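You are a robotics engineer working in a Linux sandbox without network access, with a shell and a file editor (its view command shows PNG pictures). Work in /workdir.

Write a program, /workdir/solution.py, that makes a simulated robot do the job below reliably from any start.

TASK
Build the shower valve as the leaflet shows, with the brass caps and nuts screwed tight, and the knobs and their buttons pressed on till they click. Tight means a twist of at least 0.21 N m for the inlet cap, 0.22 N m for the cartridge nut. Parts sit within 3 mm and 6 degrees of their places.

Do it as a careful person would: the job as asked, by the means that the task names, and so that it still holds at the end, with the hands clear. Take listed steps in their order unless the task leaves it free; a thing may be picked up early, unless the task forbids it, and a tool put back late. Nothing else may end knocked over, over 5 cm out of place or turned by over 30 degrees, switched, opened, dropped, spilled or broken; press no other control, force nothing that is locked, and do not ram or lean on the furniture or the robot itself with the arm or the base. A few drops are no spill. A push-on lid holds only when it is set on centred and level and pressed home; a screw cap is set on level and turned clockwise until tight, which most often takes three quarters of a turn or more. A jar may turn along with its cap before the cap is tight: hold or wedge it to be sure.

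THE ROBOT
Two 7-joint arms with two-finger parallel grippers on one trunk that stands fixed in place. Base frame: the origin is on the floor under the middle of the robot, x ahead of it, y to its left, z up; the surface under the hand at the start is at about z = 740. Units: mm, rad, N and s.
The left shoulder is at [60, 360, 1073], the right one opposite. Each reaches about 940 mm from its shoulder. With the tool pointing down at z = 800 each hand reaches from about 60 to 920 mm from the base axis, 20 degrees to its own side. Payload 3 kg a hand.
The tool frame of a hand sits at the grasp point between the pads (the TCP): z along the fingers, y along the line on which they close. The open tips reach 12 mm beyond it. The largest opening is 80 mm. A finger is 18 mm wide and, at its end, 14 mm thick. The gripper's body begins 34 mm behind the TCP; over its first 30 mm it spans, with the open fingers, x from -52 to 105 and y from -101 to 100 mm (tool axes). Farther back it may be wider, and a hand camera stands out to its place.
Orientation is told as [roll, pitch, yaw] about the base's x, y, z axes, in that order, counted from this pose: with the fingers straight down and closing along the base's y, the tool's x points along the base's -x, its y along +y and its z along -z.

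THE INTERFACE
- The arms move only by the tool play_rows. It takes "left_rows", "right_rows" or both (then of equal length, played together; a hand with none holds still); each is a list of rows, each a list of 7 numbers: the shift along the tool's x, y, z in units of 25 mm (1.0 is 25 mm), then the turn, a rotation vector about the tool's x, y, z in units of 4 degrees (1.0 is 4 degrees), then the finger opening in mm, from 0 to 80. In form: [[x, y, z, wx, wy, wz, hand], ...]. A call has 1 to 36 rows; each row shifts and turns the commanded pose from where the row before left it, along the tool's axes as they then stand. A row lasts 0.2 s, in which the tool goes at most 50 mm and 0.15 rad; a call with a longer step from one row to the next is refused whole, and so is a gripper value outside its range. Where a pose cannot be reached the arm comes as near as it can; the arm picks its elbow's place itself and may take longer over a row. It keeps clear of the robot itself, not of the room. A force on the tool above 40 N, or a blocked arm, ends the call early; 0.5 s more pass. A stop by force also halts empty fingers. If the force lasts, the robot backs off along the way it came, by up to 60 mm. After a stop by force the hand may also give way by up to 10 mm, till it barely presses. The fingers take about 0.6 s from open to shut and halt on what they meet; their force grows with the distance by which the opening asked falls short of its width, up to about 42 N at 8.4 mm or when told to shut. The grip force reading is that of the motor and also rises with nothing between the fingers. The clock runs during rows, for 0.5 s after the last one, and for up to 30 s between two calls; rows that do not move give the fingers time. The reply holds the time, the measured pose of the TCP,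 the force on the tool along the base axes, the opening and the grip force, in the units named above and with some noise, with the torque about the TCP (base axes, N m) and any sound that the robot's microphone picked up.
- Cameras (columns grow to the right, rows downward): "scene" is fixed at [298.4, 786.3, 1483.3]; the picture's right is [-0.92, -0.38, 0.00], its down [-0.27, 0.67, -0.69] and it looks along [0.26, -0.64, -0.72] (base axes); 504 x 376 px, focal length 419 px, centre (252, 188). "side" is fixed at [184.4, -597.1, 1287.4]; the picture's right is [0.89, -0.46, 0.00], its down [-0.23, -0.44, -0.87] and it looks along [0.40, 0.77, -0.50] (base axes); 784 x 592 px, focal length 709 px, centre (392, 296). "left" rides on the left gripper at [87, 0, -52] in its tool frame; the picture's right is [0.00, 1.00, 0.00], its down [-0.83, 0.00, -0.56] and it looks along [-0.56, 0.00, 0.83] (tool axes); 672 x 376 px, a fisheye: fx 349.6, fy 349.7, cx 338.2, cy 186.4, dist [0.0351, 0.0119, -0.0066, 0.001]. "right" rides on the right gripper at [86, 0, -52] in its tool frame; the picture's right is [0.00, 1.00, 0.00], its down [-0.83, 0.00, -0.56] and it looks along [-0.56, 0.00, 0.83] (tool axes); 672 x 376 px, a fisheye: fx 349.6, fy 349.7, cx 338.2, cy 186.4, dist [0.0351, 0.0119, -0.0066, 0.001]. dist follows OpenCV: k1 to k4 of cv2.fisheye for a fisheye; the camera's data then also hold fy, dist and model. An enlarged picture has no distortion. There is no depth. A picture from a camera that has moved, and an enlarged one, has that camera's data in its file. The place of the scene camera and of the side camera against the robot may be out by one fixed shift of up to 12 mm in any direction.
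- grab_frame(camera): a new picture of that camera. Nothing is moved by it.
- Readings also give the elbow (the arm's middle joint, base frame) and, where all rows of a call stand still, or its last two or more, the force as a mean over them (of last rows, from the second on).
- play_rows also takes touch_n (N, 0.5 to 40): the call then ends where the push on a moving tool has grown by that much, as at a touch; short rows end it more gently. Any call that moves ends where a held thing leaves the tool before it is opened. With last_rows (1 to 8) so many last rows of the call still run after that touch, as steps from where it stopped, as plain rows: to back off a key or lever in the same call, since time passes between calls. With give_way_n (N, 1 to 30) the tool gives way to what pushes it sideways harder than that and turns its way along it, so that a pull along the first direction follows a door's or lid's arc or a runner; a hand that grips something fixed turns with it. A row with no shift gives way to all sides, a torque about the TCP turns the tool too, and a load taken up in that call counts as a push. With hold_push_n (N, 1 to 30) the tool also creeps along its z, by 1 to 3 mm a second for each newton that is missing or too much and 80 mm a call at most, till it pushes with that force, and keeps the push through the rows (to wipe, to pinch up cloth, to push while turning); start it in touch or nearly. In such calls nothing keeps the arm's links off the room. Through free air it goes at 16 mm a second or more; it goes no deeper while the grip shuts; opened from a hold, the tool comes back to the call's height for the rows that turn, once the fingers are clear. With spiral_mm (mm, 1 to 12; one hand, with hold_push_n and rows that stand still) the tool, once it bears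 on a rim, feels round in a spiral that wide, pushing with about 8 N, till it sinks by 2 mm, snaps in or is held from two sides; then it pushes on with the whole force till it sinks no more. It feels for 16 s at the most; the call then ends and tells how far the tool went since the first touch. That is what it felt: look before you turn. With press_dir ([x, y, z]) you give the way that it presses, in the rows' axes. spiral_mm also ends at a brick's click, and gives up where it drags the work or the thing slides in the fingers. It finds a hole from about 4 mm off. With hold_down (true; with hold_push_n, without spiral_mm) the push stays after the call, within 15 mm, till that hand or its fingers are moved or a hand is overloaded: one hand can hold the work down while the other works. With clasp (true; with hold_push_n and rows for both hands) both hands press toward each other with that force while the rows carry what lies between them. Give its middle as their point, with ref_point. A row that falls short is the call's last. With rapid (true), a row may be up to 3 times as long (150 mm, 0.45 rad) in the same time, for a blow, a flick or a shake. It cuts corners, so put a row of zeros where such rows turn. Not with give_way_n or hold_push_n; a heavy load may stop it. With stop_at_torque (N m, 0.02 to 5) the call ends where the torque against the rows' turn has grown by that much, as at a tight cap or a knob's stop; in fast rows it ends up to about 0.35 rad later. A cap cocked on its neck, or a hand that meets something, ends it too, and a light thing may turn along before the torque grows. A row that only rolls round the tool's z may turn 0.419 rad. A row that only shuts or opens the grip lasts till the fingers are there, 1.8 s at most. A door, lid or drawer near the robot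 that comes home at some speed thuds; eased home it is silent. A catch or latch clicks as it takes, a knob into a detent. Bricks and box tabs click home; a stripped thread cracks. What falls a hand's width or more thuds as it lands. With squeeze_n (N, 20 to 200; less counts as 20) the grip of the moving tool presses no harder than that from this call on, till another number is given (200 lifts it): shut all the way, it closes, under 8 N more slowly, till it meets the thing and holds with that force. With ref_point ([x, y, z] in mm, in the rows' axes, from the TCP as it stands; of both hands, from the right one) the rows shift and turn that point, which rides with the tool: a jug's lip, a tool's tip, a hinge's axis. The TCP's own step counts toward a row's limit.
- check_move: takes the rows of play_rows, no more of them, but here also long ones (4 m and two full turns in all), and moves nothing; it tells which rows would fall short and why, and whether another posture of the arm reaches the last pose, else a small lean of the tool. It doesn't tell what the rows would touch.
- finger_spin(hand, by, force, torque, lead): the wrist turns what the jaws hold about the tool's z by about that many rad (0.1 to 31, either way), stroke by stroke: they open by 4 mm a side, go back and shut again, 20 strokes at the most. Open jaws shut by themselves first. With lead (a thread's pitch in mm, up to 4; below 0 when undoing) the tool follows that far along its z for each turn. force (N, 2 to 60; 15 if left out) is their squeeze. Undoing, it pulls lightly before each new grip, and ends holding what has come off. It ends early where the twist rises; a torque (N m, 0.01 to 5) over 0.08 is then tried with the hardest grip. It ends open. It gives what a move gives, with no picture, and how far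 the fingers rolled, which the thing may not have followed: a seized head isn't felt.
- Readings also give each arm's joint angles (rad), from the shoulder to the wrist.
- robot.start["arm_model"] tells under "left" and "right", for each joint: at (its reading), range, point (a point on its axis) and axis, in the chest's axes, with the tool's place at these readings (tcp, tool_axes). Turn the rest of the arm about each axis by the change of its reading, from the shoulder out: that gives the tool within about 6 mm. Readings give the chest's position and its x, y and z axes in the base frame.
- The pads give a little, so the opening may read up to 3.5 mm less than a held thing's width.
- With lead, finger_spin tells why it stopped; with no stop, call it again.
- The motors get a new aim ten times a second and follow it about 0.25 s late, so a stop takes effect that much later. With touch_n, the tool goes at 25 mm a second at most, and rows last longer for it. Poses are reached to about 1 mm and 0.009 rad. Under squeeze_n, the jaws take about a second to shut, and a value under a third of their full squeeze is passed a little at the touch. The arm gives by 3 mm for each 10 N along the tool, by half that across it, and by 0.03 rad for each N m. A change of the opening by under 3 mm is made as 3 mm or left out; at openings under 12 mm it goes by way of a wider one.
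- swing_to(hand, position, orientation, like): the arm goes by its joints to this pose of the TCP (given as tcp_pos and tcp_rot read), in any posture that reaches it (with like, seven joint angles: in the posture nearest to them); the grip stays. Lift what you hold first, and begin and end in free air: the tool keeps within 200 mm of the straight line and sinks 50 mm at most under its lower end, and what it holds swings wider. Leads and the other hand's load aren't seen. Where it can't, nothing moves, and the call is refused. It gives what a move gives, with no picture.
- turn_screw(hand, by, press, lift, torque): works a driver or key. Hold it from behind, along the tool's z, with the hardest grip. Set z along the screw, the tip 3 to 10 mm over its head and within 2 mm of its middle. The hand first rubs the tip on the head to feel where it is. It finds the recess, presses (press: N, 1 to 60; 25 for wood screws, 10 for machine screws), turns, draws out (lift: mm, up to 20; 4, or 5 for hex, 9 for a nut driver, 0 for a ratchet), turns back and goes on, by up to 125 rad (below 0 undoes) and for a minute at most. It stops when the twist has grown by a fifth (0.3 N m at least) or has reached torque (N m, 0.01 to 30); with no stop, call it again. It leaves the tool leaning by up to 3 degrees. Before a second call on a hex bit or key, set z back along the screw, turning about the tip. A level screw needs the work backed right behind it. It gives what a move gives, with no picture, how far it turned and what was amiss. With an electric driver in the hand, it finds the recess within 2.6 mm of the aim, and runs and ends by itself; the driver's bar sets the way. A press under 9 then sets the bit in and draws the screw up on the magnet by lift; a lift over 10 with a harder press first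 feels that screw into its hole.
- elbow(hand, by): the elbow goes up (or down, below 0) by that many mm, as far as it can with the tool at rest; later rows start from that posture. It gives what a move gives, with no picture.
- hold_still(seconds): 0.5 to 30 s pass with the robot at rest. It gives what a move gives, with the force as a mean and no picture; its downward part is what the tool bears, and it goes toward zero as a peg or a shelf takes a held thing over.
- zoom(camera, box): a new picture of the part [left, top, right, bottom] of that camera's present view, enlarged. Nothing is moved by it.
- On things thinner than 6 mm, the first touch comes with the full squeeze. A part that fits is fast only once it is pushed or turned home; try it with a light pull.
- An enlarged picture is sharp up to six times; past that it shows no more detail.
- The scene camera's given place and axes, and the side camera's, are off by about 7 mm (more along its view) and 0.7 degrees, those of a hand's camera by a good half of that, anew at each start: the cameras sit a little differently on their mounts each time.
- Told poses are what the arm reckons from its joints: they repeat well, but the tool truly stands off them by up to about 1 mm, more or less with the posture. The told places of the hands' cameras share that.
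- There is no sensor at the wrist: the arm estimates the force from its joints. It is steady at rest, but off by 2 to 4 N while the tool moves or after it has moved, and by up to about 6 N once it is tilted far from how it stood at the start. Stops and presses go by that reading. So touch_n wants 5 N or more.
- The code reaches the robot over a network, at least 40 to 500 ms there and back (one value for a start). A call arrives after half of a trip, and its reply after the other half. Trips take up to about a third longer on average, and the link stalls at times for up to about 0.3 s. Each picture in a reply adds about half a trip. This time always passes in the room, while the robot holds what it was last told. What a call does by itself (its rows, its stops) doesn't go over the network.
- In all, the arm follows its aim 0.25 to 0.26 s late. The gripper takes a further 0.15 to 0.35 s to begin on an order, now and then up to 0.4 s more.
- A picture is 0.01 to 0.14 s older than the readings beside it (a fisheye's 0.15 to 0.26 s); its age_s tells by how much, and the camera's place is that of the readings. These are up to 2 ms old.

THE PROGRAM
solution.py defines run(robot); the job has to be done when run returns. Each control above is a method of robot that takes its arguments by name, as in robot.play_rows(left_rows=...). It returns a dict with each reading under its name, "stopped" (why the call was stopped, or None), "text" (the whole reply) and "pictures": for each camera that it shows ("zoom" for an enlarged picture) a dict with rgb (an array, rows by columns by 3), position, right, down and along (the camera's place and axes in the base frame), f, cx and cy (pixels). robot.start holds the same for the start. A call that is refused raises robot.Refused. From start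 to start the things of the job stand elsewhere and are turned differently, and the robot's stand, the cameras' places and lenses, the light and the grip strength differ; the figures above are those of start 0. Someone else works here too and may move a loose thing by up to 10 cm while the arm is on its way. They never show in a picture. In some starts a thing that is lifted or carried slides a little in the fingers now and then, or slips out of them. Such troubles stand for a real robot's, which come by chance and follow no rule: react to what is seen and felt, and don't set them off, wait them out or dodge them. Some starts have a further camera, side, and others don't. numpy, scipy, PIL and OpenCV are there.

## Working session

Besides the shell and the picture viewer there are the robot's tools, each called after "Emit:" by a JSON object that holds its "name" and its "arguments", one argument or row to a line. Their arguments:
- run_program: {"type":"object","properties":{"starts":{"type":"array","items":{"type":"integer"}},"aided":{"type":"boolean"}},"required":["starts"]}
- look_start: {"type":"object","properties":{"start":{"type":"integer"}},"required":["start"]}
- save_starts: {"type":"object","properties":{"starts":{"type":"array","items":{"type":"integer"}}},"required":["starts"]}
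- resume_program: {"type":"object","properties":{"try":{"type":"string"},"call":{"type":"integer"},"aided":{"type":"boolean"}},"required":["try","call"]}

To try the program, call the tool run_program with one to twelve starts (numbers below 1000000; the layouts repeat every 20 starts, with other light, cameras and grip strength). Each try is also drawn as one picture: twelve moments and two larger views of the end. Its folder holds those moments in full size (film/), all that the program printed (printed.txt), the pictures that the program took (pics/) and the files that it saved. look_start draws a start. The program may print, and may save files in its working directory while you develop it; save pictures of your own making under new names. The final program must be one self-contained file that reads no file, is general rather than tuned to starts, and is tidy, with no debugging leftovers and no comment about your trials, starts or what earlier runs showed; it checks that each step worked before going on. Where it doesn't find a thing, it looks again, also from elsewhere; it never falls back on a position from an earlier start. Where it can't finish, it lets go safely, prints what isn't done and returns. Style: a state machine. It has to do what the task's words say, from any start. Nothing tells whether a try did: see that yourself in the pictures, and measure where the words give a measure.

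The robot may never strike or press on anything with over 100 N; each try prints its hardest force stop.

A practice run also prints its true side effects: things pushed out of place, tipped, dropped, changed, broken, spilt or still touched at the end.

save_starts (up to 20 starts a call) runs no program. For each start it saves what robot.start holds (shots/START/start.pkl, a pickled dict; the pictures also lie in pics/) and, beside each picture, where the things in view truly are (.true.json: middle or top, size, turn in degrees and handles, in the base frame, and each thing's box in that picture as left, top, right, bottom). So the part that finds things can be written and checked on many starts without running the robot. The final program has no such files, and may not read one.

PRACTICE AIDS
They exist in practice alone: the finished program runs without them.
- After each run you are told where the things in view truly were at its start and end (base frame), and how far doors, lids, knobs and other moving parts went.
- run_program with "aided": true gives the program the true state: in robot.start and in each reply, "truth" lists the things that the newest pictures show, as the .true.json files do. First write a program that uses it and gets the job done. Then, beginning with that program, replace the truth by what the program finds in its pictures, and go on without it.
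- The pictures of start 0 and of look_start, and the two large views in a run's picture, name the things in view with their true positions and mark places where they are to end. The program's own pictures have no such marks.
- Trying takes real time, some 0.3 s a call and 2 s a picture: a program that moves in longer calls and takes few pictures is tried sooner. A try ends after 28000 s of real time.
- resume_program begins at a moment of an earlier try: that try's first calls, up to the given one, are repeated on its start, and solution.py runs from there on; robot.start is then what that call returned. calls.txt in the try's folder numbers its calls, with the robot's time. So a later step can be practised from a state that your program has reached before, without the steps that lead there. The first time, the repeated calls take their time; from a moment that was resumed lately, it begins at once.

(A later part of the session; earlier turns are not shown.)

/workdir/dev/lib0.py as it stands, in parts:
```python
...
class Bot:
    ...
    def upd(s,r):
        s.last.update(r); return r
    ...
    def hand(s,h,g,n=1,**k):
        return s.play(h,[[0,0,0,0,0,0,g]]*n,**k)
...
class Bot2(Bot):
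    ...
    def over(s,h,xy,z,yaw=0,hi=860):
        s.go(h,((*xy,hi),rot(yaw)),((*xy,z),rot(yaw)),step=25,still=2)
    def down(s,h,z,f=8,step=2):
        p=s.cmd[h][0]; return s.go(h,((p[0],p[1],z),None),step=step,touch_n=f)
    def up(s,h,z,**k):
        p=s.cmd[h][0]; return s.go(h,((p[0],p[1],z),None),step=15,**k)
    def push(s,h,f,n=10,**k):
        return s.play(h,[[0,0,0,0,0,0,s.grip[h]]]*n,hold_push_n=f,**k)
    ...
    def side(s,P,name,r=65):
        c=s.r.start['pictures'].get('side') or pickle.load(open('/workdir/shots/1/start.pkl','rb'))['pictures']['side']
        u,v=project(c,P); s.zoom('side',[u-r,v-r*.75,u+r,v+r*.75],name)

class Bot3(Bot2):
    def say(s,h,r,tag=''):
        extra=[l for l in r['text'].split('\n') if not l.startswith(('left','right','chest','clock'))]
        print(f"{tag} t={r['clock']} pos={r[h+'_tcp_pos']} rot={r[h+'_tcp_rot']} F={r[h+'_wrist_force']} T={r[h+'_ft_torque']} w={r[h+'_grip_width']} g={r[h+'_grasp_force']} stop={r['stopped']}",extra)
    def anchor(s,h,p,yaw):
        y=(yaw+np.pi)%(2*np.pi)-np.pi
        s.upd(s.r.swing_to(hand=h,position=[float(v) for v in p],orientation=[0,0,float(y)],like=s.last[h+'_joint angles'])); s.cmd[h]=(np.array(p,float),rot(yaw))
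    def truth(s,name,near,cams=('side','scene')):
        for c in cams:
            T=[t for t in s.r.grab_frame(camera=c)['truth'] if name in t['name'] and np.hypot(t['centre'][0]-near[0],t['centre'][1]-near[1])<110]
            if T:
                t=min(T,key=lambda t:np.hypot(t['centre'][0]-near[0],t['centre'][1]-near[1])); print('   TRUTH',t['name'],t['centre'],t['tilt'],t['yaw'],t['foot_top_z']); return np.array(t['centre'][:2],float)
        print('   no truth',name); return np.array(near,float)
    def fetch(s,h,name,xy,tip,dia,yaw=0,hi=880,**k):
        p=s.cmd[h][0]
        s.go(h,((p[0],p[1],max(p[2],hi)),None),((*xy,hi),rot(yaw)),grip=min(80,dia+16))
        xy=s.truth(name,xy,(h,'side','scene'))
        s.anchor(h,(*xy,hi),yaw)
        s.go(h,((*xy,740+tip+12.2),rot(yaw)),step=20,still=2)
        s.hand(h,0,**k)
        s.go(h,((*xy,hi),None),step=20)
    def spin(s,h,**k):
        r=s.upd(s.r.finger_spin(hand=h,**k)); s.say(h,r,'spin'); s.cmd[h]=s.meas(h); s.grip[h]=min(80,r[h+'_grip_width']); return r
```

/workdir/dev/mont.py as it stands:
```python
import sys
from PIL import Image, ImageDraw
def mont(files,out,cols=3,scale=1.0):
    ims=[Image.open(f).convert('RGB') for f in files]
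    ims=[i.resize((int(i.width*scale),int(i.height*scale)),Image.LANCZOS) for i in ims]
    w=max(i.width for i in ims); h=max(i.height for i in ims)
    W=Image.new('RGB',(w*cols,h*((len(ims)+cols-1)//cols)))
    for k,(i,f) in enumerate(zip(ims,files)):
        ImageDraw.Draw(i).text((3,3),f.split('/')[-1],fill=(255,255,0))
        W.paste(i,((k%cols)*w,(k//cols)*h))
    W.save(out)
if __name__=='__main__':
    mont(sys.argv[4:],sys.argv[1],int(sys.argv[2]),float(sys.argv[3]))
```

```bash
cd /workdir; ls runs/011_start1; python3 dev/mont.py pics/a.png 3 0.6 runs/010_start1/cv2.png runs/011_start1/gz3.png runs/011_start1/cap1.png; tail -4 runs/011_start1/calls.txt
```

```text
calls.txt
cap1.png
film
film.png
gz1.png
gz3.png
pics
printed.txt
solution.py
40 64.2 s play_rows
41 68.5 s play_rows
42 68.6 s zoom
43 69.0 s grab_frame
```

View /workdir/pics/a.png

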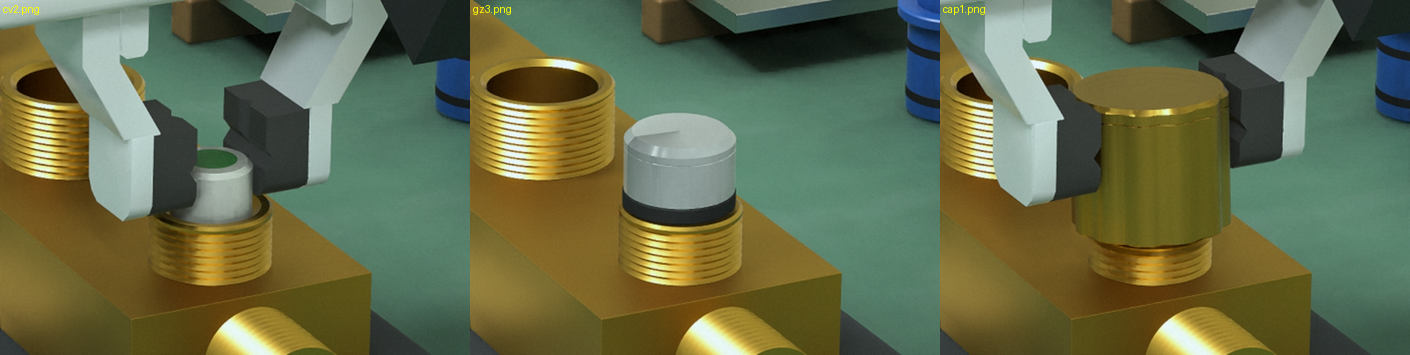

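```bash
cd /workdir; cat > dev/e7.py <<'EOF'
def run(robot):
    b=Bot3(robot); h='right'
    Y=np.pi/2; P=(480,-97)
    b.grip[h]=0
    for k in range(5):
        r=b.spin(h,by=2.0,force=20,torque=0.3,lead=1.5)
        b.truth('inlet cap',P)
        if k in(0,4): b.side((*P,800),f'cap{k}',40)
EOF
cat dev/lib0.py dev/e7.py > solution.py
```

```text
(no output)
```

Emit:
{"name": "resume_program", "arguments": {
  "try": "011_start1",
  "call": 41,
  "aided": true
}}

```text
start 1: the program ran to its end; ended at 162 s after 12 calls; force stops 0; side effects: none; picture: runs/012_start1/film.png
truly, at the start (base frame, mm): check valve middle [552.0, 359.0, 750.0], turned -109.0 degrees; gauze strainer middle [419.0, 411.0, 747.0], turned 30.0 degrees; check valve middle [417.0, -254.0, 750.0], turned 114.0 degrees; gauze strainer middle [582.0, -144.0, 747.0], turned -61.0 degrees; thermostat cartridge middle [634.0, -177.0, 772.0], turned 103.0 degrees; chrome sleeve middle [427.0, 205.0, 760.0], turned 53.0 degrees; flow cartridge middle [624.0, 37.0, 772.0], turned 92.0 degrees; chrome sleeve middle [469.0, -358.0, 760.0], turned -172.0 degrees; trim plate middle [615.0, 200.0, 754.0], turned -90.0 degrees; stop ring middle [346.0, -245.0, 745.0], turned -19.0 degrees; inlet cap middle [358.0, 130.0, 753.0], turned 93.0 degrees; inlet cap middle [355.0, -57.0, 753.0], turned -169.0 degrees; cartridge nut middle [340.0, 0.0, 748.0], turned 6.0 degrees; black knob middle [526.0, 163.0, 753.0], turned -6.0 degrees; red knob button middle [347.0, -322.0, 748.0], turned -130.0 degrees; cartridge nut middle [578.0, -212.0, 748.0], turned -107.0 degrees
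truly, at the end (base frame, mm): check valve middle [552.0, 359.0, 750.0], turned -109.0 degrees; gauze strainer middle [419.0, 411.0, 747.0], turned 30.0 degrees; check valve middle [480.0, -97.0, 790.0], turned -161.0 degrees; gauze strainer middle [480.0, -97.0, 800.0], turned -96.0 degrees; thermostat cartridge middle [634.0, -177.0, 772.0], turned 103.0 degrees; chrome sleeve middle [427.0, 205.0, 760.0], turned 53.0 degrees; flow cartridge middle [624.0, 37.0, 772.0], turned 92.0 degrees; chrome sleeve middle [469.0, -358.0, 760.0], turned -172.0 degrees; trim plate middle [615.0, 200.0, 754.0], turned -90.0 degrees; stop ring middle [346.0, -245.0, 745.0], turned -19.0 degrees; inlet cap middle [358.0, 130.0, 753.0], turned 93.0 degrees; inlet cap middle [480.0, -98.0, 799.0], turned 70.0 degrees; cartridge nut middle [340.0, 0.0, 748.0], turned 6.0 degrees; black knob middle [526.0, 163.0, 753.0], turned -6.0 degrees; red knob button middle [347.0, -322.0, 748.0], turned -130.0 degrees; cartridge nut middle [578.0, -212.0, 748.0], turned -107.0 degrees
spin t=76.0 pos=[480.2, -97.7, 810.5] rot=[0.002, -0.005, -0.431] F=[0.9, -0.8, -1.3] T=[0.13, 0.02, -0.05] w=47.1 g=0.1 stop=None ['fingers rolled: 2.007', 'strokes: 2']
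   TRUTH inlet cap [480.0, -98.0, 801.0] 0 167.0 [787.0, 814.0]
spin t=91.9 pos=[480.0, -98.6, 809.6] rot=[-0.002, 0.002, -1.372] F=[1.5, -1.3, -0.7] T=[0.17, 0.17, -0.05] w=46.3 g=0.1 stop=None ['fingers rolled: 2.007', 'strokes: 2']
   TRUTH inlet cap [480.0, -98.0, 800.0] 0 53.0 [787.0, 814.0]
spin t=115.2 pos=[480.1, -98.6, 808.5] rot=[0.0, 0.002, -1.262] F=[1.4, -1.0, -0.7] T=[0.1, 0.21, 0.12] w=47.2 g=0.0 stop=None ['fingers rolled: 2.007', 'strokes: 3']
   TRUTH inlet cap [480.0, -98.0, 800.0] 0 -61.0 [786.0, 813.0]
spin t=138.3 pos=[480.0, -98.4, 808.2] rot=[0.002, -0.007, -1.148] F=[2.5, -1.1, -1.1] T=[0.19, 0.21, -0.05] w=46.4 g=0.0 stop=None ['fingers rolled: 2.007', 'strokes: 3']
   TRUTH inlet cap [480.0, -98.0, 799.0] 0 -176.0 [786.0, 813.0]
spin t=161.4 pos=[479.9, -98.3, 808.2] rot=[0.0, -0.007, -1.035] F=[1.3, 1.0, -0.3] T=[-0.27, 0.17, -0.11] w=47.5 g=0.1 stop=None ['fingers rolled: 2.007', 'strokes: 3']
   TRUTH inlet cap [480.0, -98.0, 799.0] 0 70.0 [786.0, 813.0]
```

```bash
cd /workdir; tail -3 runs/012_start1/calls.txt; cat > dev/e7.py <<'EOF'
def run(robot):
    b=Bot3(robot); h='right'
    Y=np.pi/2; P=(480,-97)
    for k in range(4):
        t=time.time()
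        r=b.spin(h,by=6.0,force=20,torque=0.3,lead=1.5); print(time.time()-t)
        b.truth('inlet cap',P)
        if 'stop' in r['text'] or r['stopped']: print(r['text']); print([k for k in r]); break
    b.side((*P,800),f'cap{k}',40)
EOF
cat dev/lib0.py dev/e7.py > solution.py
```

```text
51 161.4 s finger_spin
52 161.5 s grab_frame
53 161.7 s zoom
```

Emit:
{"name": "resume_program", "arguments": {
  "try": "012_start1",
  "call": 53,
  "aided": true
}}

```text
start 1: the program ran to its end; ended at 240 s after 5 calls; force stops 0; side effects: none; picture: runs/013_start1/film.png
truly, at the start (base frame, mm): check valve middle [552.0, 359.0, 750.0], turned -109.0 degrees; gauze strainer middle [419.0, 411.0, 747.0], turned 30.0 degrees; check valve middle [417.0, -254.0, 750.0], turned 114.0 degrees; gauze strainer middle [582.0, -144.0, 747.0], turned -61.0 degrees; thermostat cartridge middle [634.0, -177.0, 772.0], turned 103.0 degrees; chrome sleeve middle [427.0, 205.0, 760.0], turned 53.0 degrees; flow cartridge middle [624.0, 37.0, 772.0], turned 92.0 degrees; chrome sleeve middle [469.0, -358.0, 760.0], turned -172.0 degrees; trim plate middle [615.0, 200.0, 754.0], turned -90.0 degrees; stop ring middle [346.0, -245.0, 745.0], turned -19.0 degrees; inlet cap middle [358.0, 130.0, 753.0], turned 93.0 degrees; inlet cap middle [355.0, -57.0, 753.0], turned -169.0 degrees; cartridge nut middle [340.0, 0.0, 748.0], turned 6.0 degrees; black knob middle [526.0, 163.0, 753.0], turned -6.0 degrees; red knob button middle [347.0, -322.0, 748.0], turned -130.0 degrees; cartridge nut middle [578.0, -212.0, 748.0], turned -107.0 degrees
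truly, at the end (base frame, mm): check valve middle [552.0, 359.0, 750.0], turned -109.0 degrees; gauze strainer middle [419.0, 411.0, 747.0], turned 30.0 degrees; gauze strainer middle [480.0, -97.0, 799.0], turned -97.0 degrees; thermostat cartridge middle [634.0, -177.0, 772.0], turned 103.0 degrees; chrome sleeve middle [427.0, 205.0, 760.0], turned 53.0 degrees; flow cartridge middle [624.0, 37.0, 772.0], turned 92.0 degrees; chrome sleeve middle [469.0, -358.0, 760.0], turned -172.0 degrees; trim plate middle [615.0, 200.0, 754.0], turned -90.0 degrees; stop ring middle [346.0, -245.0, 745.0], turned -19.0 degrees; inlet cap middle [358.0, 130.0, 753.0], turned 93.0 degrees; inlet cap middle [480.0, -98.0, 796.0], turned 172.0 degrees; cartridge nut middle [340.0, 0.0, 748.0], turned 6.0 degrees; black knob middle [526.0, 163.0, 753.0], turned -6.0 degrees; red knob button middle [347.0, -322.0, 748.0], turned -130.0 degrees; cartridge nut middle [578.0, -212.0, 748.0], turned -107.0 degrees; chrome knob middle [623.0, -21.0, 753.0], turned 179.0 degrees
spin t=191.2 pos=[479.5, -97.8, 807.1] rot=[-0.007, -0.005, -0.754] F=[2.9, -1.3, -0.1] T=[0.12, 0.3, 0.07] w=47.5 g=0.1 stop=None ['fingers rolled: 6.004', 'strokes: 3']
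26.910407304763794
   TRUTH inlet cap [480.0, -98.0, 798.0] 0 86.0 [784.0, 811.0]
spin t=239.2 pos=[480.0, -99.2, 806.6] rot=[0.0, 0.012, 1.67] F=[1.3, -1.2, -1.2] T=[0.1, -0.01, -0.07] w=46.9 g=0.2 stop=the twist at the wrist rose to the torque asked for ['fingers rolled: 5.463', 'strokes: 5', 'stopped: the twist at the wrist rose to the torque asked for']
46.55360388755798
   TRUTH inlet cap [480.0, -98.0, 796.0] 0 172.0 [783.0, 810.0]
clock: 239.2
left_tcp_pos: [399.2, 480.4, 1050.0]
left_tcp_rot: [0.0, 0.0, 0.0]
left_wrist_force: [-0.4, 2.1, 1.2]
left_mean force: [-0.46, 2.04, 1.22]
left_ft_torque: [-0.34, 0.05, 0.08]
left_grip_width: 80.0
left_grasp_force: 0.0
left_joint angles: [-0.101, -0.579, -0.23, 2.676, -0.147, 1.04, -0.22]
left_elbow: [-46.9, 368.0, 1381.2]
right_tcp_pos: [480.0, -99.2, 806.6]
right_tcp_rot: [0.0, 0.012, 1.67]
right_wrist_force: [1.3, -1.2, -1.2]
right_mean force: [1.31, -1.23, -1.22]
right_ft_torque: [0.1, -0.01, -0.07]
right_grip_width: 46.9
right_grasp_force: 0.2
right_joint angles: [0.428, 0.361, 0.112, 2.4, -0.133, 0.389, -1.012]
right_elbow: [228.0, -273.1, 1339.0]
chest position: [-0.0, 0.0, 1072.9]
chest axes: [[1.0, 0.0, 0.0], [0.0, 1.0, 0.0], [0.0, 0.0, 1.0]]
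fingers rolled: 5.463
strokes: 5
stopped: the twist at the wrist rose to the torque asked for
['stopped', 'text', 'clock', 'left_tcp_pos', 'left_tcp_rot', 'left_wrist_force', 'left_mean force', 'left_ft_torque', 'left_grip_width', 'left_grasp_force', 'left_joint angles', 'left_elbow', 'right_tcp_pos', 'right_tcp_rot', 'right_wrist_force', 'right_mean force', 'right_ft_torque', 'right_grip_width', 'right_grasp_force', 'right_joint angles', 'right_elbow', 'chest position', 'chest axes', 'fingers rolled', 'strokes', 'truth', 'pictures']
```

```bash
cd /workdir; tail -3 runs/013_start1/calls.txt; cat > dev/e7.py <<'EOF'
def run(robot):
    b=Bot3(robot); h='right'
    Y=np.pi/2; P=(480,-97)
    b.anchor(h,(480,-97.6,805),Y)
    b.hand(h,0,squeeze_n=200)
    for k in range(22):
        r=b.upd(robot.play_rows(right_rows=[[0,0,0,0,0,1.0 if k>5 else .25,0]]+[[0,0,0,0,0,0,0]]*2))
        print(k,r['right_tcp_rot'][2],r['right_ft_torque'][2],r['right_grasp_force'],r['right_grip_width'],[l for l in r['text'].split('\n') if not l.startswith(('left','right','chest','clock'))])
        if k%5==0:b.truth('inlet cap',P)
    b.hand(h,50)
    b.truth('inlet cap',P)
EOF
cat dev/lib0.py dev/e7.py > solution.py
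```

```text
56 239.2 s finger_spin
57 239.3 s grab_frame
58 239.5 s zoom
```

Emit:
{"name": "resume_program", "arguments": {
  "try": "013_start1",
  "call": 58,
  "aided": true
}}

```text
start 1: the program ran to its end; ended at 270 s after 31 calls; force stops 0; side effects: none; picture: runs/014_start1/film.png
truly, at the start (base frame, mm): check valve middle [552.0, 359.0, 750.0], turned -109.0 degrees; gauze strainer middle [419.0, 411.0, 747.0], turned 30.0 degrees; check valve middle [417.0, -254.0, 750.0], turned 114.0 degrees; gauze strainer middle [582.0, -144.0, 747.0], turned -61.0 degrees; thermostat cartridge middle [634.0, -177.0, 772.0], turned 103.0 degrees; chrome sleeve middle [427.0, 205.0, 760.0], turned 53.0 degrees; flow cartridge middle [624.0, 37.0, 772.0], turned 92.0 degrees; chrome sleeve middle [469.0, -358.0, 760.0], turned -172.0 degrees; trim plate middle [615.0, 200.0, 754.0], turned -90.0 degrees; stop ring middle [346.0, -245.0, 745.0], turned -19.0 degrees; inlet cap middle [358.0, 130.0, 753.0], turned 93.0 degrees; inlet cap middle [355.0, -57.0, 753.0], turned -169.0 degrees; cartridge nut middle [340.0, 0.0, 748.0], turned 6.0 degrees; black knob middle [526.0, 163.0, 753.0], turned -6.0 degrees; red knob button middle [347.0, -322.0, 748.0], turned -130.0 degrees; cartridge nut middle [578.0, -212.0, 748.0], turned -107.0 degrees
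truly, at the end (base frame, mm): check valve middle [552.0, 359.0, 750.0], turned -109.0 degrees; gauze strainer middle [419.0, 411.0, 747.0], turned 30.0 degrees; thermostat cartridge middle [634.0, -177.0, 772.0], turned 103.0 degrees; chrome sleeve middle [427.0, 205.0, 760.0], turned 53.0 degrees; flow cartridge middle [624.0, 37.0, 772.0], turned 92.0 degrees; chrome sleeve middle [469.0, -358.0, 760.0], turned -172.0 degrees; trim plate middle [615.0, 200.0, 754.0], turned -90.0 degrees; stop ring middle [346.0, -245.0, 745.0], turned -19.0 degrees; inlet cap middle [358.0, 130.0, 753.0], turned 93.0 degrees; inlet cap middle [480.0, -98.0, 796.0], turned 158.0 degrees; cartridge nut middle [340.0, 0.0, 748.0], turned 6.0 degrees; black knob middle [526.0, 163.0, 753.0], turned -6.0 degrees; red knob button middle [347.0, -322.0, 748.0], turned -130.0 degrees; cartridge nut middle [578.0, -212.0, 748.0], turned -107.0 degrees; chrome knob middle [623.0, -21.0, 753.0], turned 179.0 degrees; blue knob button middle [494.0, 233.0, 748.0], turned 107.0 degrees
right t=242.3 pos=[479.9, -97.9, 805.3] rot=[0.0, -0.002, 1.569] F=[-0.3, -1.0, -2.2] T=[0.16, -0.04, -0.11] w=30.3 g=27.0 stop=None pics=[] real=1.9
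0 1.557 -0.01 27.0 30.3 []
   TRUTH inlet cap [480.0, -98.0, 796.0] 0 171.0 [783.0, 810.0]
1 1.541 0.08 27.4 30.3 []
2 1.522 -0.04 27.4 30.3 []
3 1.508 -0.04 26.6 30.3 []
4 1.489 0.08 27.1 30.3 []
5 1.473 0.06 27.0 30.3 []
   TRUTH inlet cap [480.0, -98.0, 796.0] 0 166.0 [783.0, 810.0]
6 1.402 0.1 27.1 30.6 []
7 1.335 0.14 27.1 30.6 []
8 1.264 0.19 26.8 30.6 []
9 1.19 -0.03 27.3 30.4 []
10 1.115 -0.03 26.4 30.2 []
   TRUTH inlet cap [480.0, -98.0, 796.0] 0 164.0 [783.0, 810.0]
11 1.054 0.22 26.9 29.9 []
12 0.981 0.12 26.8 29.9 []
13 0.909 0.11 26.5 30.2 []
14 0.845 0.3 27.1 30.3 []
15 0.773 0.23 26.9 30.6 []
   TRUTH inlet cap [480.0, -98.0, 796.0] 0 160.0 [783.0, 810.0]
16 0.7 0.01 26.9 30.6 []
17 0.632 -0.1 27.4 30.6 []
18 0.562 0.14 26.7 30.4 []
19 0.494 0.21 26.1 30.2 []
20 0.422 0.29 26.2 29.9 []
   TRUTH inlet cap [480.0, -98.0, 796.0] 0 159.0 [783.0, 810.0]
21 0.356 0.31 26.9 30.2 []
right t=270.1 pos=[479.7, -98.0, 805.1] rot=[0.0, -0.002, 0.348] F=[3.4, -0.9, -1.3] T=[0.02, 0.33, -0.09] w=50.1 g=0.1 stop=None pics=[] real=0.9
   TRUTH inlet cap [480.0, -98.0, 796.0] 0 158.0 [783.0, 810.0]
```

```bash
cd /workdir; tail -6 runs/013_start1/calls.txt; cat > dev/e7.py <<'EOF'
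def run(robot):
    b=Bot3(robot); h='right'
    Y=np.pi/2; P=(480,-97)
    for tq in (.06,.12,.18,.24,.3,.3,.36,.42,.5,.6):
        r=b.spin(h,by=6.0 if tq<.1 else 2.,force=20,torque=tq,lead=1.5); print(tq)
        b.truth('inlet cap',P)
EOF
cat dev/lib0.py dev/e7.py > solution.py
```

```text
53 161.7 s zoom
54 191.2 s finger_spin
55 191.3 s grab_frame
56 239.2 s finger_spin
57 239.3 s grab_frame
58 239.5 s zoom
```

Emit:
{"name": "resume_program", "arguments": {
  "try": "013_start1",
  "call": 55,
  "aided": true
}}

```text
start 1: the program ran to its end; ended at 428 s after 20 calls; force stops 0; side effects: none; picture: runs/015_start1/film.png
truly, at the start (base frame, mm): check valve middle [552.0, 359.0, 750.0], turned -109.0 degrees; gauze strainer middle [419.0, 411.0, 747.0], turned 30.0 degrees; check valve middle [417.0, -254.0, 750.0], turned 114.0 degrees; gauze strainer middle [582.0, -144.0, 747.0], turned -61.0 degrees; thermostat cartridge middle [634.0, -177.0, 772.0], turned 103.0 degrees; chrome sleeve middle [427.0, 205.0, 760.0], turned 53.0 degrees; flow cartridge middle [624.0, 37.0, 772.0], turned 92.0 degrees; chrome sleeve middle [469.0, -358.0, 760.0], turned -172.0 degrees; trim plate middle [615.0, 200.0, 754.0], turned -90.0 degrees; stop ring middle [346.0, -245.0, 745.0], turned -19.0 degrees; inlet cap middle [358.0, 130.0, 753.0], turned 93.0 degrees; inlet cap middle [355.0, -57.0, 753.0], turned -169.0 degrees; cartridge nut middle [340.0, 0.0, 748.0], turned 6.0 degrees; black knob middle [526.0, 163.0, 753.0], turned -6.0 degrees; red knob button middle [347.0, -322.0, 748.0], turned -130.0 degrees; cartridge nut middle [578.0, -212.0, 748.0], turned -107.0 degrees
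truly, at the end (base frame, mm): check valve middle [552.0, 359.0, 750.0], turned -109.0 degrees; gauze strainer middle [419.0, 411.0, 747.0], turned 30.0 degrees; thermostat cartridge middle [634.0, -177.0, 772.0], turned 103.0 degrees; chrome sleeve middle [427.0, 205.0, 760.0], turned 53.0 degrees; flow cartridge middle [624.0, 37.0, 772.0], turned 92.0 degrees; chrome sleeve middle [469.0, -358.0, 760.0], turned -172.0 degrees; trim plate middle [615.0, 200.0, 754.0], turned -90.0 degrees; stop ring middle [346.0, -245.0, 745.0], turned -19.0 degrees; inlet cap middle [358.0, 130.0, 753.0], turned 93.0 degrees; inlet cap middle [480.0, -98.0, 796.0], turned 162.0 degrees; cartridge nut middle [340.0, 0.0, 748.0], turned 6.0 degrees; black knob middle [526.0, 163.0, 753.0], turned -6.0 degrees; red knob button middle [347.0, -322.0, 748.0], turned -130.0 degrees; cartridge nut middle [578.0, -212.0, 748.0], turned -107.0 degrees; chrome knob middle [623.0, -21.0, 753.0], turned 179.0 degrees; blue knob button middle [494.0, 233.0, 748.0], turned 107.0 degrees
=0.1 stop=the twist at the wrist rose to the torque asked for ['fingers rolled: 2.112', 'strokes: 6', 'stopped: the twist at the wrist rose to the torque asked for']
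0.06
   TRUTH inlet cap [480.0, -98.0, 797.0] 0 -34.0 [784.0, 811.0]
spin t=244.8 pos=[480.0, -98.5, 806.8] rot=[-0.01, -0.004, -0.674] F=[0.9, -0.1, -0.8] T=[-0.02, 0.0, 0.0] w=47.3 g=0.1 stop=None ['fingers rolled: 2.007', 'strokes: 2']
0.12
   TRUTH inlet cap [480.0, -98.0, 797.0] 0 -147.0 [783.0, 810.0]
spin t=259.0 pos=[479.5, -98.3, 806.7] rot=[-0.005, -0.004, -0.342] F=[2.4, -1.3, -1.5] T=[0.04, 0.17, -0.12] w=47.1 g=0.2 stop=the twist at the wrist rose to the torque asked for ['fingers rolled: 0.559', 'strokes: 2', 'stopped: the twist at the wrist rose to the torque asked for']
0.18
   TRUTH inlet cap [480.0, -98.0, 796.0] 0 177.0 [783.0, 810.0]
spin t=290.6 pos=[480.2, -99.1, 807.3] rot=[-0.003, -0.004, -1.4] F=[1.6, -1.4, -0.1] T=[0.29, 0.11, 0.07] w=46.1 g=0.0 stop=None ['fingers rolled: 2.007', 'strokes: 4']
0.24
   TRUTH inlet cap [480.0, -98.0, 796.0] 0 172.0 [783.0, 810.0]
spin t=314.7 pos=[478.9, -98.6, 807.7] rot=[-0.005, -0.005, -1.288] F=[2.6, 0.2, -0.8] T=[-0.03, 0.16, 0.06] w=46.7 g=0.0 stop=None ['fingers rolled: 2.007', 'strokes: 3']
0.3
   TRUTH inlet cap [480.0, -98.0, 796.0] 0 170.0 [783.0, 810.0]
spin t=339.1 pos=[479.8, -98.2, 807.4] rot=[-0.002, 0.002, -1.171] F=[0.1, -1.0, -1.4] T=[0.11, -0.08, -0.02] w=47.5 g=0.1 stop=None ['fingers rolled: 2.007', 'strokes: 3']
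0.3
   TRUTH inlet cap [480.0, -98.0, 796.0] 0 167.0 [783.0, 810.0]
spin t=363.1 pos=[479.7, -98.1, 807.5] rot=[0.0, 0.007, -1.049] F=[0.9, -0.7, -0.6] T=[0.08, -0.04, -0.13] w=47.1 g=0.1 stop=None ['fingers rolled: 2.007', 'strokes: 3']
0.36
   TRUTH inlet cap [480.0, -98.0, 796.0] 0 166.0 [783.0, 810.0]
spin t=388.8 pos=[479.4, -97.8, 807.6] rot=[0.006, 0.007, -0.928] F=[1.0, -1.1, 0.5] T=[0.1, 0.16, 0.01] w=46.5 g=0.0 stop=None ['fingers rolled: 2.007', 'strokes: 3']
0.42
   TRUTH inlet cap [480.0, -98.0, 796.0] 0 164.0 [783.0, 810.0]
spin t=405.5 pos=[479.7, -98.7, 807.6] rot=[-0.002, 0.004, -1.873] F=[2.2, 0.1, -1.1] T=[-0.04, 0.31, -0.09] w=46.7 g=0.0 stop=None ['fingers rolled: 2.007', 'strokes: 2']
0.5
   TRUTH inlet cap [480.0, -98.0, 796.0] 0 163.0 [783.0, 810.0]
spin t=428.1 pos=[479.7, -98.8, 807.2] rot=[0.0, 0.009, -1.764] F=[0.1, -1.4, -1.6] T=[0.1, 0.08, -0.13] w=47.6 g=0.1 stop=None ['fingers rolled: 2.007', 'strokes: 2']
0.6
   TRUTH inlet cap [480.0, -98.0, 796.0] 0 162.0 [783.0, 810.0]
```

```bash
cd /workdir; cat > dev/e7.py <<'EOF'
def run(robot):
    b=Bot3(robot); h='right'
    Y=np.pi/2; P=(479.7,-36.1)
    b.up(h,900); b.anchor(h,(480,-97,900),Y)
    b.fetch(h,'flow cart',(624,37),28.5,27,yaw=0,hi=900,squeeze_n=20)
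    b.over(h,P,796+28.5+12.2+4,Y,hi=900); 
    b.down(h,760+28.5+12.2,f=8,step=1.5)
    b.side((*P,810),'fc1',45)
    b.truth('flow cart',P)
    for f in(10,20,30):
        b.push(h,f); b.truth('flow cart',P)
    b.side((*P,810),'fc2',45)
    b.hand(h,40); b.up(h,900); b.side((*P,810),'fc3',45)
    b.truth('flow cart',P)
    b.anchor(h,(*P,900),Y)
    b.fetch(h,'cartridge nut',(578,-212),9,38,yaw=0.7,hi=900,squeeze_n=20)
    b.over(h,P,840+9+12.2+4,Y,hi=900); 
    b.down(h,780+9+12.2,f=6,step=2)
    b.side((*P,810),'nut1',45)
    b.truth('cartridge nut',P)
EOF
cat dev/lib0.py dev/e7.py > solution.py
```

```text
(no output)
```

Emit:
{"name": "resume_program", "arguments": {
  "try": "013_start1",
  "call": 58,
  "aided": true
}}

```text
start 1: the program ran to its end; ended at 294 s after 34 calls; force stops 0; side effects: hk core nut1 is still touched; picture: runs/016_start1/film.png
truly, at the start (base frame, mm): check valve middle [552.0, 359.0, 750.0], turned -109.0 degrees; gauze strainer middle [419.0, 411.0, 747.0], turned 30.0 degrees; check valve middle [417.0, -254.0, 750.0], turned 114.0 degrees; gauze strainer middle [582.0, -144.0, 747.0], turned -61.0 degrees; thermostat cartridge middle [634.0, -177.0, 772.0], turned 103.0 degrees; chrome sleeve middle [427.0, 205.0, 760.0], turned 53.0 degrees; flow cartridge middle [624.0, 37.0, 772.0], turned 92.0 degrees; chrome sleeve middle [469.0, -358.0, 760.0], turned -172.0 degrees; trim plate middle [615.0, 200.0, 754.0], turned -90.0 degrees; stop ring middle [346.0, -245.0, 745.0], turned -19.0 degrees; inlet cap middle [358.0, 130.0, 753.0], turned 93.0 degrees; inlet cap middle [355.0, -57.0, 753.0], turned -169.0 degrees; cartridge nut middle [340.0, 0.0, 748.0], turned 6.0 degrees; black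 knob middle [526.0, 163.0, 753.0], turned -6.0 degrees; red knob button middle [347.0, -322.0, 748.0], turned -130.0 degrees; cartridge nut middle [578.0, -212.0, 748.0], turned -107.0 degrees
truly, at the end (base frame, mm): check valve middle [552.0, 359.0, 750.0], turned -109.0 degrees; gauze strainer middle [419.0, 411.0, 747.0], turned 30.0 degrees; thermostat cartridge middle [634.0, -177.0, 772.0], turned 103.0 degrees; chrome sleeve middle [427.0, 205.0, 760.0], turned 53.0 degrees; flow cartridge middle [481.0, -36.0, 804.0], turned -179.0 degrees; chrome sleeve middle [469.0, -358.0, 760.0], turned -172.0 degrees; trim plate middle [615.0, 200.0, 754.0], turned -90.0 degrees; stop ring middle [346.0, -245.0, 745.0], turned -19.0 degrees; inlet cap middle [358.0, 130.0, 753.0], turned 93.0 degrees; inlet cap middle [480.0, -98.0, 796.0], turned 172.0 degrees; cartridge nut middle [340.0, 0.0, 748.0], turned 6.0 degrees; black knob middle [526.0, 163.0, 753.0], turned -6.0 degrees; red knob button middle [347.0, -322.0, 748.0], turned -130.0 degrees; cartridge nut middle [480.0, -36.0, 799.0], turned -57.0 degrees; chrome knob middle [623.0, -21.0, 753.0], turned 179.0 degrees; blue knob button middle [494.0, 233.0, 748.0], turned 107.0 degrees
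 row's line, as far along as the tool got"]
   TRUTH flow cartridge [480.0, -35.0, 825.0] 0 -179.0 [793.0, 857.0]
right t=262.8 pos=[480.2, -35.3, 832.7] rot=[0.0, 0.002, 1.567] F=[1.0, -0.4, 9.7] T=[-0.08, 0.37, 0.0] w=17.2 g=16.4 stop=None pics=[] real=2.1
   TRUTH flow cartridge [480.0, -35.0, 824.0] 1 -179.0 [792.0, 856.0]
right t=265.5 pos=[480.7, -34.8, 826.9] rot=[0.0, 0.002, 1.567] F=[-1.2, -2.2, 19.5] T=[-0.23, 0.36, -0.04] w=17.2 g=16.1 stop=None pics=[] real=2.3
   TRUTH flow cartridge [481.0, -35.0, 819.0] 2 -179.0 [787.0, 852.0]
right t=268.2 pos=[480.7, -35.5, 811.6] rot=[-0.003, 0.004, 1.567] F=[-2.8, -7.1, 30.7] T=[-0.21, 0.55, -0.08] w=17.2 g=16.2 stop=None pics=[] real=2.6
   TRUTH flow cartridge [481.0, -36.0, 804.0] 1 -179.0 [772.0, 836.0]
right t=270.8 pos=[480.7, -35.6, 811.6] rot=[0.002, 0.003, 1.567] F=[3.9, 0.7, -1.4] T=[-0.01, 0.33, -0.06] w=40.0 g=0.2 stop=None pics=[] real=1.7
right t=272.6 pos=[479.5, -36.4, 885.8] rot=[0.002, 0.003, 1.567] F=[2.2, -0.8, -0.1] T=[0.15, 0.2, -0.08] w=40.0 g=0.1 stop=None pics=[] real=0.7
   TRUTH flow cartridge [481.0, -36.0, 804.0] 1 -179.0 [772.0, 836.0]
right t=276.6 pos=[578.2, -212.2, 899.8] rot=[0.002, 0.0, 0.695] F=[1.7, -1.1, -0.5] T=[0.01, 0.18, 0.01] w=54.1 g=0.1 stop=None pics=[] real=1.1
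   TRUTH cartridge nut [578.0, -212.0, 748.0] 0 -107.0 [740.0, 757.0]
right t=279.9 pos=[578.1, -212.1, 760.9] rot=[0.0, 0.0, 0.698] F=[0.7, -1.4, -1.3] T=[0.13, 0.11, 0.0] w=54.1 g=0.1 stop=None pics=[] real=1.0
right t=282.1 pos=[578.1, -212.2, 761.0] rot=[-0.002, 0.0, 0.698] F=[0.6, -1.3, -1.3] T=[0.12, 0.13, 0.0] w=37.4 g=16.8 stop=None pics=[] real=1.3
right t=284.1 pos=[577.6, -211.6, 900.5] rot=[0.0, 0.0, 0.698] F=[0.2, -1.2, -3.1] T=[0.22, -0.14, -0.12] w=37.4 g=15.9 stop=None pics=[] real=1.5
right t=287.3 pos=[479.6, -35.7, 865.5] rot=[0.0, -0.007, 1.567] F=[0.5, -1.0, -2.1] T=[0.16, -0.02, -0.04] w=37.4 g=16.4 stop=None pics=[] real=2.4
right t=293.6 pos=[479.9, -36.2, 811.6] rot=[0.0, -0.007, 1.567] F=[1.9, -0.8, -0.4] T=[0.04, -0.17, 0.0] w=37.4 g=16.2 stop=stopped in row 29 (right hand): the force on the tool changed by as much as was asked; the commanded pose now lies on the row's line, as far along as the tool got pics=[] real=4.6
     >> {'touch_n': 6} ["stopped in row 29 (right hand): the force on the tool changed by as much as was asked; the commanded pose now lies on the row's line, as far along as the tool got"]
   TRUTH cartridge nut [480.0, -36.0, 799.0] 0 -57.0 [790.0, 807.0]
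```

```bash
cd /workdir; d=$(ls -d runs/* | tail -1); cut -c1-210 $d/printed.txt | grep -v '>>' | head -24; python3 dev/mont.py pics/a.png 4 0.55 $d/fc1.png $d/fc2.png $d/fc3.png $d/nut1.png; tail -4 $d/calls.txt
```

```text
right t=241.5 pos=[479.6, -99.1, 899.8] rot=[0.0, 0.012, 1.671] F=[0.7, -1.0, -2.4] T=[0.21, 0.01, -0.06] w=46.9 g=0.1 stop=None pics=[] real=0.9
right t=245.8 pos=[624.1, 37.6, 899.4] rot=[0.002, 0.003, 0.0] F=[2.2, -0.5, -1.3] T=[-0.05, 0.11, 0.0] w=42.9 g=0.0 stop=None pics=[] real=1.4
   TRUTH flow cartridge [624.0, 37.0, 772.0] 0 92.0 [740.0, 804.0]
right t=248.9 pos=[623.8, 37.3, 780.7] rot=[0.002, 0.002, 0.004] F=[0.7, -1.5, -1.1] T=[0.15, -0.06, 0.14] w=42.9 g=0.1 stop=None pics=[] real=0.9
right t=251.3 pos=[623.8, 37.3, 780.9] rot=[0.002, 0.002, 0.004] F=[0.7, -1.6, -1.0] T=[0.14, -0.03, 0.16] w=17.2 g=16.0 stop=None pics=[] real=1.4
right t=253.1 pos=[623.7, 36.6, 899.5] rot=[0.002, 0.002, 0.004] F=[2.4, -1.2, -2.5] T=[0.14, 0.16, -0.06] w=17.2 g=15.9 stop=None pics=[] real=1.2
right t=257.3 pos=[479.9, -35.5, 840.9] rot=[0.002, 0.003, 1.567] F=[1.5, -0.3, -1.0] T=[0.07, 0.07, -0.09] w=17.2 g=16.2 stop=None pics=[] real=3.3
right t=259.6 pos=[480.3, -35.4, 833.4] rot=[0.0, 0.002, 1.566] F=[2.7, 0.6, -1.1] T=[0.05, 0.23, -0.07] w=17.2 g=16.2 stop=stopped in row 9 (right hand): the force on the tool changed by as much as was asked; 
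   TRUTH flow cartridge [480.0, -35.0, 825.0] 0 -179.0 [793.0, 857.0]
right t=262.8 pos=[480.2, -35.3, 832.7] rot=[0.0, 0.002, 1.567] F=[1.0, -0.4, 9.7] T=[-0.08, 0.37, 0.0] w=17.2 g=16.4 stop=None pics=[] real=2.1
   TRUTH flow cartridge [480.0, -35.0, 824.0] 1 -179.0 [792.0, 856.0]
right t=265.5 pos=[480.7, -34.8, 826.9] rot=[0.0, 0.002, 1.567] F=[-1.2, -2.2, 19.5] T=[-0.23, 0.36, -0.04] w=17.2 g=16.1 stop=None pics=[] real=2.3
   TRUTH flow cartridge [481.0, -35.0, 819.0] 2 -179.0 [787.0, 852.0]
right t=268.2 pos=[480.7, -35.5, 811.6] rot=[-0.003, 0.004, 1.567] F=[-2.8, -7.1, 30.7] T=[-0.21, 0.55, -0.08] w=17.2 g=16.2 stop=None pics=[] real=2.6
   TRUTH flow cartridge [481.0, -36.0, 804.0] 1 -179.0 [772.0, 836.0]
right t=270.8 pos=[480.7, -35.6, 811.6] rot=[0.002, 0.003, 1.567] F=[3.9, 0.7, -1.4] T=[-0.01, 0.33, -0.06] w=40.0 g=0.2 stop=None pics=[] real=1.7
right t=272.6 pos=[479.5, -36.4, 885.8] rot=[0.002, 0.003, 1.567] F=[2.2, -0.8, -0.1] T=[0.15, 0.2, -0.08] w=40.0 g=0.1 stop=None pics=[] real=0.7
   TRUTH flow cartridge [481.0, -36.0, 804.0] 1 -179.0 [772.0, 836.0]
right t=276.6 pos=[578.2, -212.2, 899.8] rot=[0.002, 0.0, 0.695] F=[1.7, -1.1, -0.5] T=[0.01, 0.18, 0.01] w=54.1 g=0.1 stop=None pics=[] real=1.1
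   TRUTH cartridge nut [578.0, -212.0, 748.0] 0 -107.0 [740.0, 757.0]
right t=279.9 pos=[578.1, -212.1, 760.9] rot=[0.0, 0.0, 0.698] F=[0.7, -1.4, -1.3] T=[0.13, 0.11, 0.0] w=54.1 g=0.1 stop=None pics=[] real=1.0
right t=282.1 pos=[578.1, -212.2, 761.0] rot=[-0.002, 0.0, 0.698] F=[0.6, -1.3, -1.3] T=[0.12, 0.13, 0.0] w=37.4 g=16.8 stop=None pics=[] real=1.3
right t=284.1 pos=[577.6, -211.6, 900.5] rot=[0.0, 0.0, 0.698] F=[0.2, -1.2, -3.1] T=[0.22, -0.14, -0.12] w=37.4 g=15.9 stop=None pics=[] real=1.5
right t=287.3 pos=[479.6, -35.7, 865.5] rot=[0.0, -0.007, 1.567] F=[0.5, -1.0, -2.1] T=[0.16, -0.02, -0.04] w=37.4 g=16.4 stop=None pics=[] real=2.4
89 287.3 s play_rows
90 293.6 s play_rows
91 293.7 s zoom
92 294.1 s grab_frame
```

View /workdir/pics/a.png

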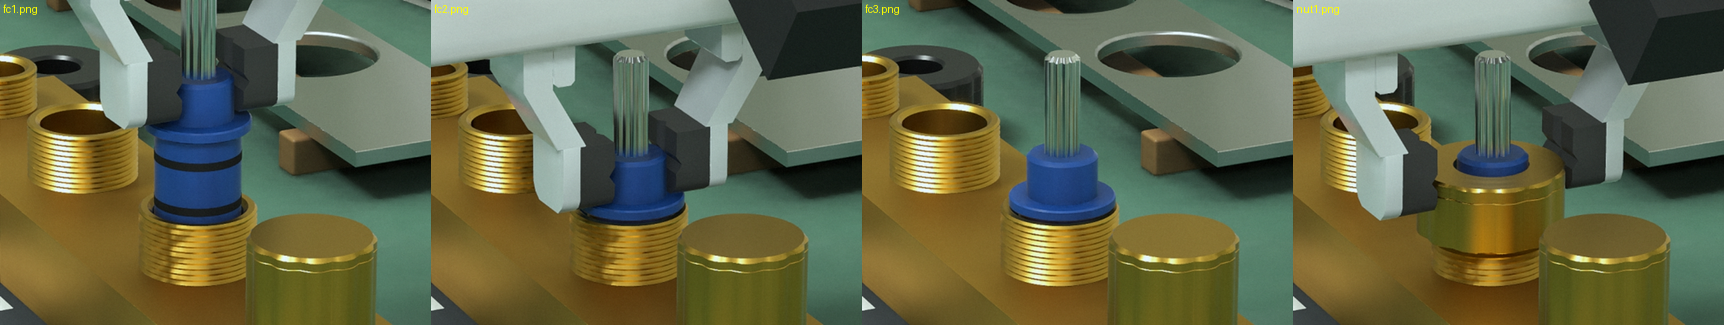

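```bash
cd /workdir; cat >> dev/lib0.py <<'EOF'
    def roll(s,h,ang,step=.3,lead=0,grip=None,**k):
        n=int(np.ceil(abs(ang)/step)); g=s.grip[h] if grip is None else grip
        r=s.upd(s.r.play_rows(**{h+'_rows':[[0,0,lead*ang/n/(2*np.pi)/25,0,0,ang/n/np.radians(4),g]]*n},**k)); s.say(h,r,'roll'); s.grip[h]=g; return r
EOF
cat > dev/e7.py <<'EOF'
def run(robot):
    b=Bot3(robot); h='right'
    Y=np.pi/2; P=(479.7,-36.1); b.grip[h]=0
    t=time.time()
    r=b.roll(h,2.9,lead=1.5,stop_at_torque=.15); b.truth('cartridge nut',P,('side',))
    print(r['text'].count('joints allow'),[ (k,r[k]) for k in r if 'allow' in k])
    yaw=Y-2.9
    for k in range(5):
        b.hand(h,48); b.roll(h,-5.4,step=.41); b.hand(h,0)
        r=b.roll(h,5.4,lead=1.5,stop_at_torque=.15); b.truth('cartridge nut',P,('side',)); print(time.time()-t)
        if r['stopped']: break
    b.side((*P,810),'nut2',45)
EOF
cat dev/lib0.py dev/e7.py > solution.py
```

```text
(no output)
```

Emit:
{"name": "resume_program", "arguments": {
  "try": "016_start1",
  "call": 90,
  "aided": true
}}

```text
start 1: the program ran to its end; ended at 307 s after 8 calls; force stops 0; side effects: hk core nut1 is still touched; picture: runs/017_start1/film.png
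truly, at the start (base frame, mm): check valve middle [552.0, 359.0, 750.0], turned -109.0 degrees; gauze strainer middle [419.0, 411.0, 747.0], turned 30.0 degrees; check valve middle [417.0, -254.0, 750.0], turned 114.0 degrees; gauze strainer middle [582.0, -144.0, 747.0], turned -61.0 degrees; thermostat cartridge middle [634.0, -177.0, 772.0], turned 103.0 degrees; chrome sleeve middle [427.0, 205.0, 760.0], turned 53.0 degrees; flow cartridge middle [624.0, 37.0, 772.0], turned 92.0 degrees; chrome sleeve middle [469.0, -358.0, 760.0], turned -172.0 degrees; trim plate middle [615.0, 200.0, 754.0], turned -90.0 degrees; stop ring middle [346.0, -245.0, 745.0], turned -19.0 degrees; inlet cap middle [358.0, 130.0, 753.0], turned 93.0 degrees; inlet cap middle [355.0, -57.0, 753.0], turned -169.0 degrees; cartridge nut middle [340.0, 0.0, 748.0], turned 6.0 degrees; black knob middle [526.0, 163.0, 753.0], turned -6.0 degrees; red knob button middle [347.0, -322.0, 748.0], turned -130.0 degrees; cartridge nut middle [578.0, -212.0, 748.0], turned -107.0 degrees
truly, at the end (base frame, mm): check valve middle [552.0, 359.0, 750.0], turned -109.0 degrees; gauze strainer middle [419.0, 411.0, 747.0], turned 30.0 degrees; thermostat cartridge middle [634.0, -177.0, 772.0], turned 103.0 degrees; chrome sleeve middle [427.0, 205.0, 760.0], turned 53.0 degrees; flow cartridge middle [481.0, -36.0, 804.0], turned -179.0 degrees; chrome sleeve middle [469.0, -358.0, 760.0], turned -172.0 degrees; trim plate middle [615.0, 200.0, 754.0], turned -90.0 degrees; stop ring middle [346.0, -245.0, 745.0], turned -19.0 degrees; inlet cap middle [358.0, 130.0, 753.0], turned 93.0 degrees; inlet cap middle [480.0, -98.0, 796.0], turned 172.0 degrees; cartridge nut middle [340.0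, 0.0, 748.0], turned 6.0 degrees; black knob middle [526.0, 163.0, 753.0], turned -6.0 degrees; red knob button middle [347.0, -322.0, 748.0], turned -130.0 degrees; cartridge nut middle [480.0, -36.0, 798.0], turned 23.0 degrees; chrome knob middle [623.0, -21.0, 753.0], turned 179.0 degrees; blue knob button middle [494.0, 233.0, 748.0], turned 107.0 degrees
roll t=296.6 pos=[480.0, -36.4, 810.8] rot=[0.002, 0.0, -1.337] F=[4.5, -3.6, -0.6] T=[0.11, 0.18, -0.04] w=37.4 g=16.3 stop=None []
   TRUTH cartridge nut [480.0, -36.0, 798.0] 0 137.0 [790.0, 807.0]
1 [("right joints allow a turn about the tool's z of", [0.873, -6.283])]
right t=297.9 pos=[479.4, -35.8, 810.8] rot=[0.002, 0.0, -1.328] F=[2.0, -1.3, -0.8] T=[0.16, 0.11, -0.02] w=48.4 g=0.1 stop=None pics=[] real=0.8
roll t=301.3 pos=[479.8, -35.9, 810.4] rot=[0.003, 0.002, -2.204] F=[0.8, -1.1, -0.4] T=[0.08, 0.08, -0.03] w=48.4 g=0.0 stop=None []
right t=303.4 pos=[479.9, -36.2, 810.2] rot=[0.004, 0.002, -2.211] F=[3.4, -2.2, -0.8] T=[0.07, 0.11, -0.09] w=37.4 g=16.3 stop=None pics=[] real=1.4
roll t=306.8 pos=[479.9, -36.1, 809.8] rot=[0.0, -0.001, 2.08] F=[2.5, -3.3, 0.0] T=[0.18, 0.07, -0.05] w=37.4 g=15.6 stop=stopped in row 8 (right hand): the torque grew by the amount asked; the commanded pose is now the measured one ['stopped in row 8 (right hand): the torque grew by the amount asked; the commanded pose is now the measured one']
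   TRUTH cartridge nut [480.0, -36.0, 798.0] 0 23.0 [789.0, 806.0]
11.483123540878296
```

```bash
cd /workdir; d=$(ls -d runs/* | tail -1); cut -c1-260 $d/printed.txt | grep -v '^right' | head -24;  tail -4 $d/calls.txt
```

```text
roll t=296.6 pos=[480.0, -36.4, 810.8] rot=[0.002, 0.0, -1.337] F=[4.5, -3.6, -0.6] T=[0.11, 0.18, -0.04] w=37.4 g=16.3 stop=None []
   TRUTH cartridge nut [480.0, -36.0, 798.0] 0 137.0 [790.0, 807.0]
1 [("right joints allow a turn about the tool's z of", [0.873, -6.283])]
roll t=301.3 pos=[479.8, -35.9, 810.4] rot=[0.003, 0.002, -2.204] F=[0.8, -1.1, -0.4] T=[0.08, 0.08, -0.03] w=48.4 g=0.0 stop=None []
roll t=306.8 pos=[479.9, -36.1, 809.8] rot=[0.0, -0.001, 2.08] F=[2.5, -3.3, 0.0] T=[0.18, 0.07, -0.05] w=37.4 g=15.6 stop=stopped in row 8 (right hand): the torque grew by the amount asked; the commanded pose is now the measured one ['stopped in row 8 (right 
   TRUTH cartridge nut [480.0, -36.0, 798.0] 0 23.0 [789.0, 806.0]
11.483123540878296
95 303.4 s play_rows
96 306.8 s play_rows
97 306.9 s grab_frame
98 307.0 s zoom
```

```bash
cd /workdir; cat > dev/e7.py <<'EOF'
def run(robot):
    b=Bot3(robot); h='right'
    Y=np.pi/2; P=(479.7,-36.1); b.grip[h]=0
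    t=time.time()
    r=b.roll(h,3.4,lead=1.5,stop_at_torque=.25); b.truth('cartridge nut',P,('side',))
    for k in range(5):
        b.hand(h,48); y=b.last[h+'_tcp_rot'][2]; b.roll(h,-((4.1-y)%(2*np.pi)),step=.41); b.hand(h,0)
        r=b.roll(h,5.4,lead=1.5,stop_at_torque=.25); b.truth('cartridge nut',P,('side',)); print(time.time()-t)
        if r['stopped']: break
    b.side((*P,810),'nut2',45)
    b.hand(h,0,squeeze_n=200)
    for k in range(8):
        r=b.roll(h,.15,step=.03); b.truth('cartridge nut',P,('side',))
EOF
cat dev/lib0.py dev/e7.py > solution.py
```

```text
(no output)
```

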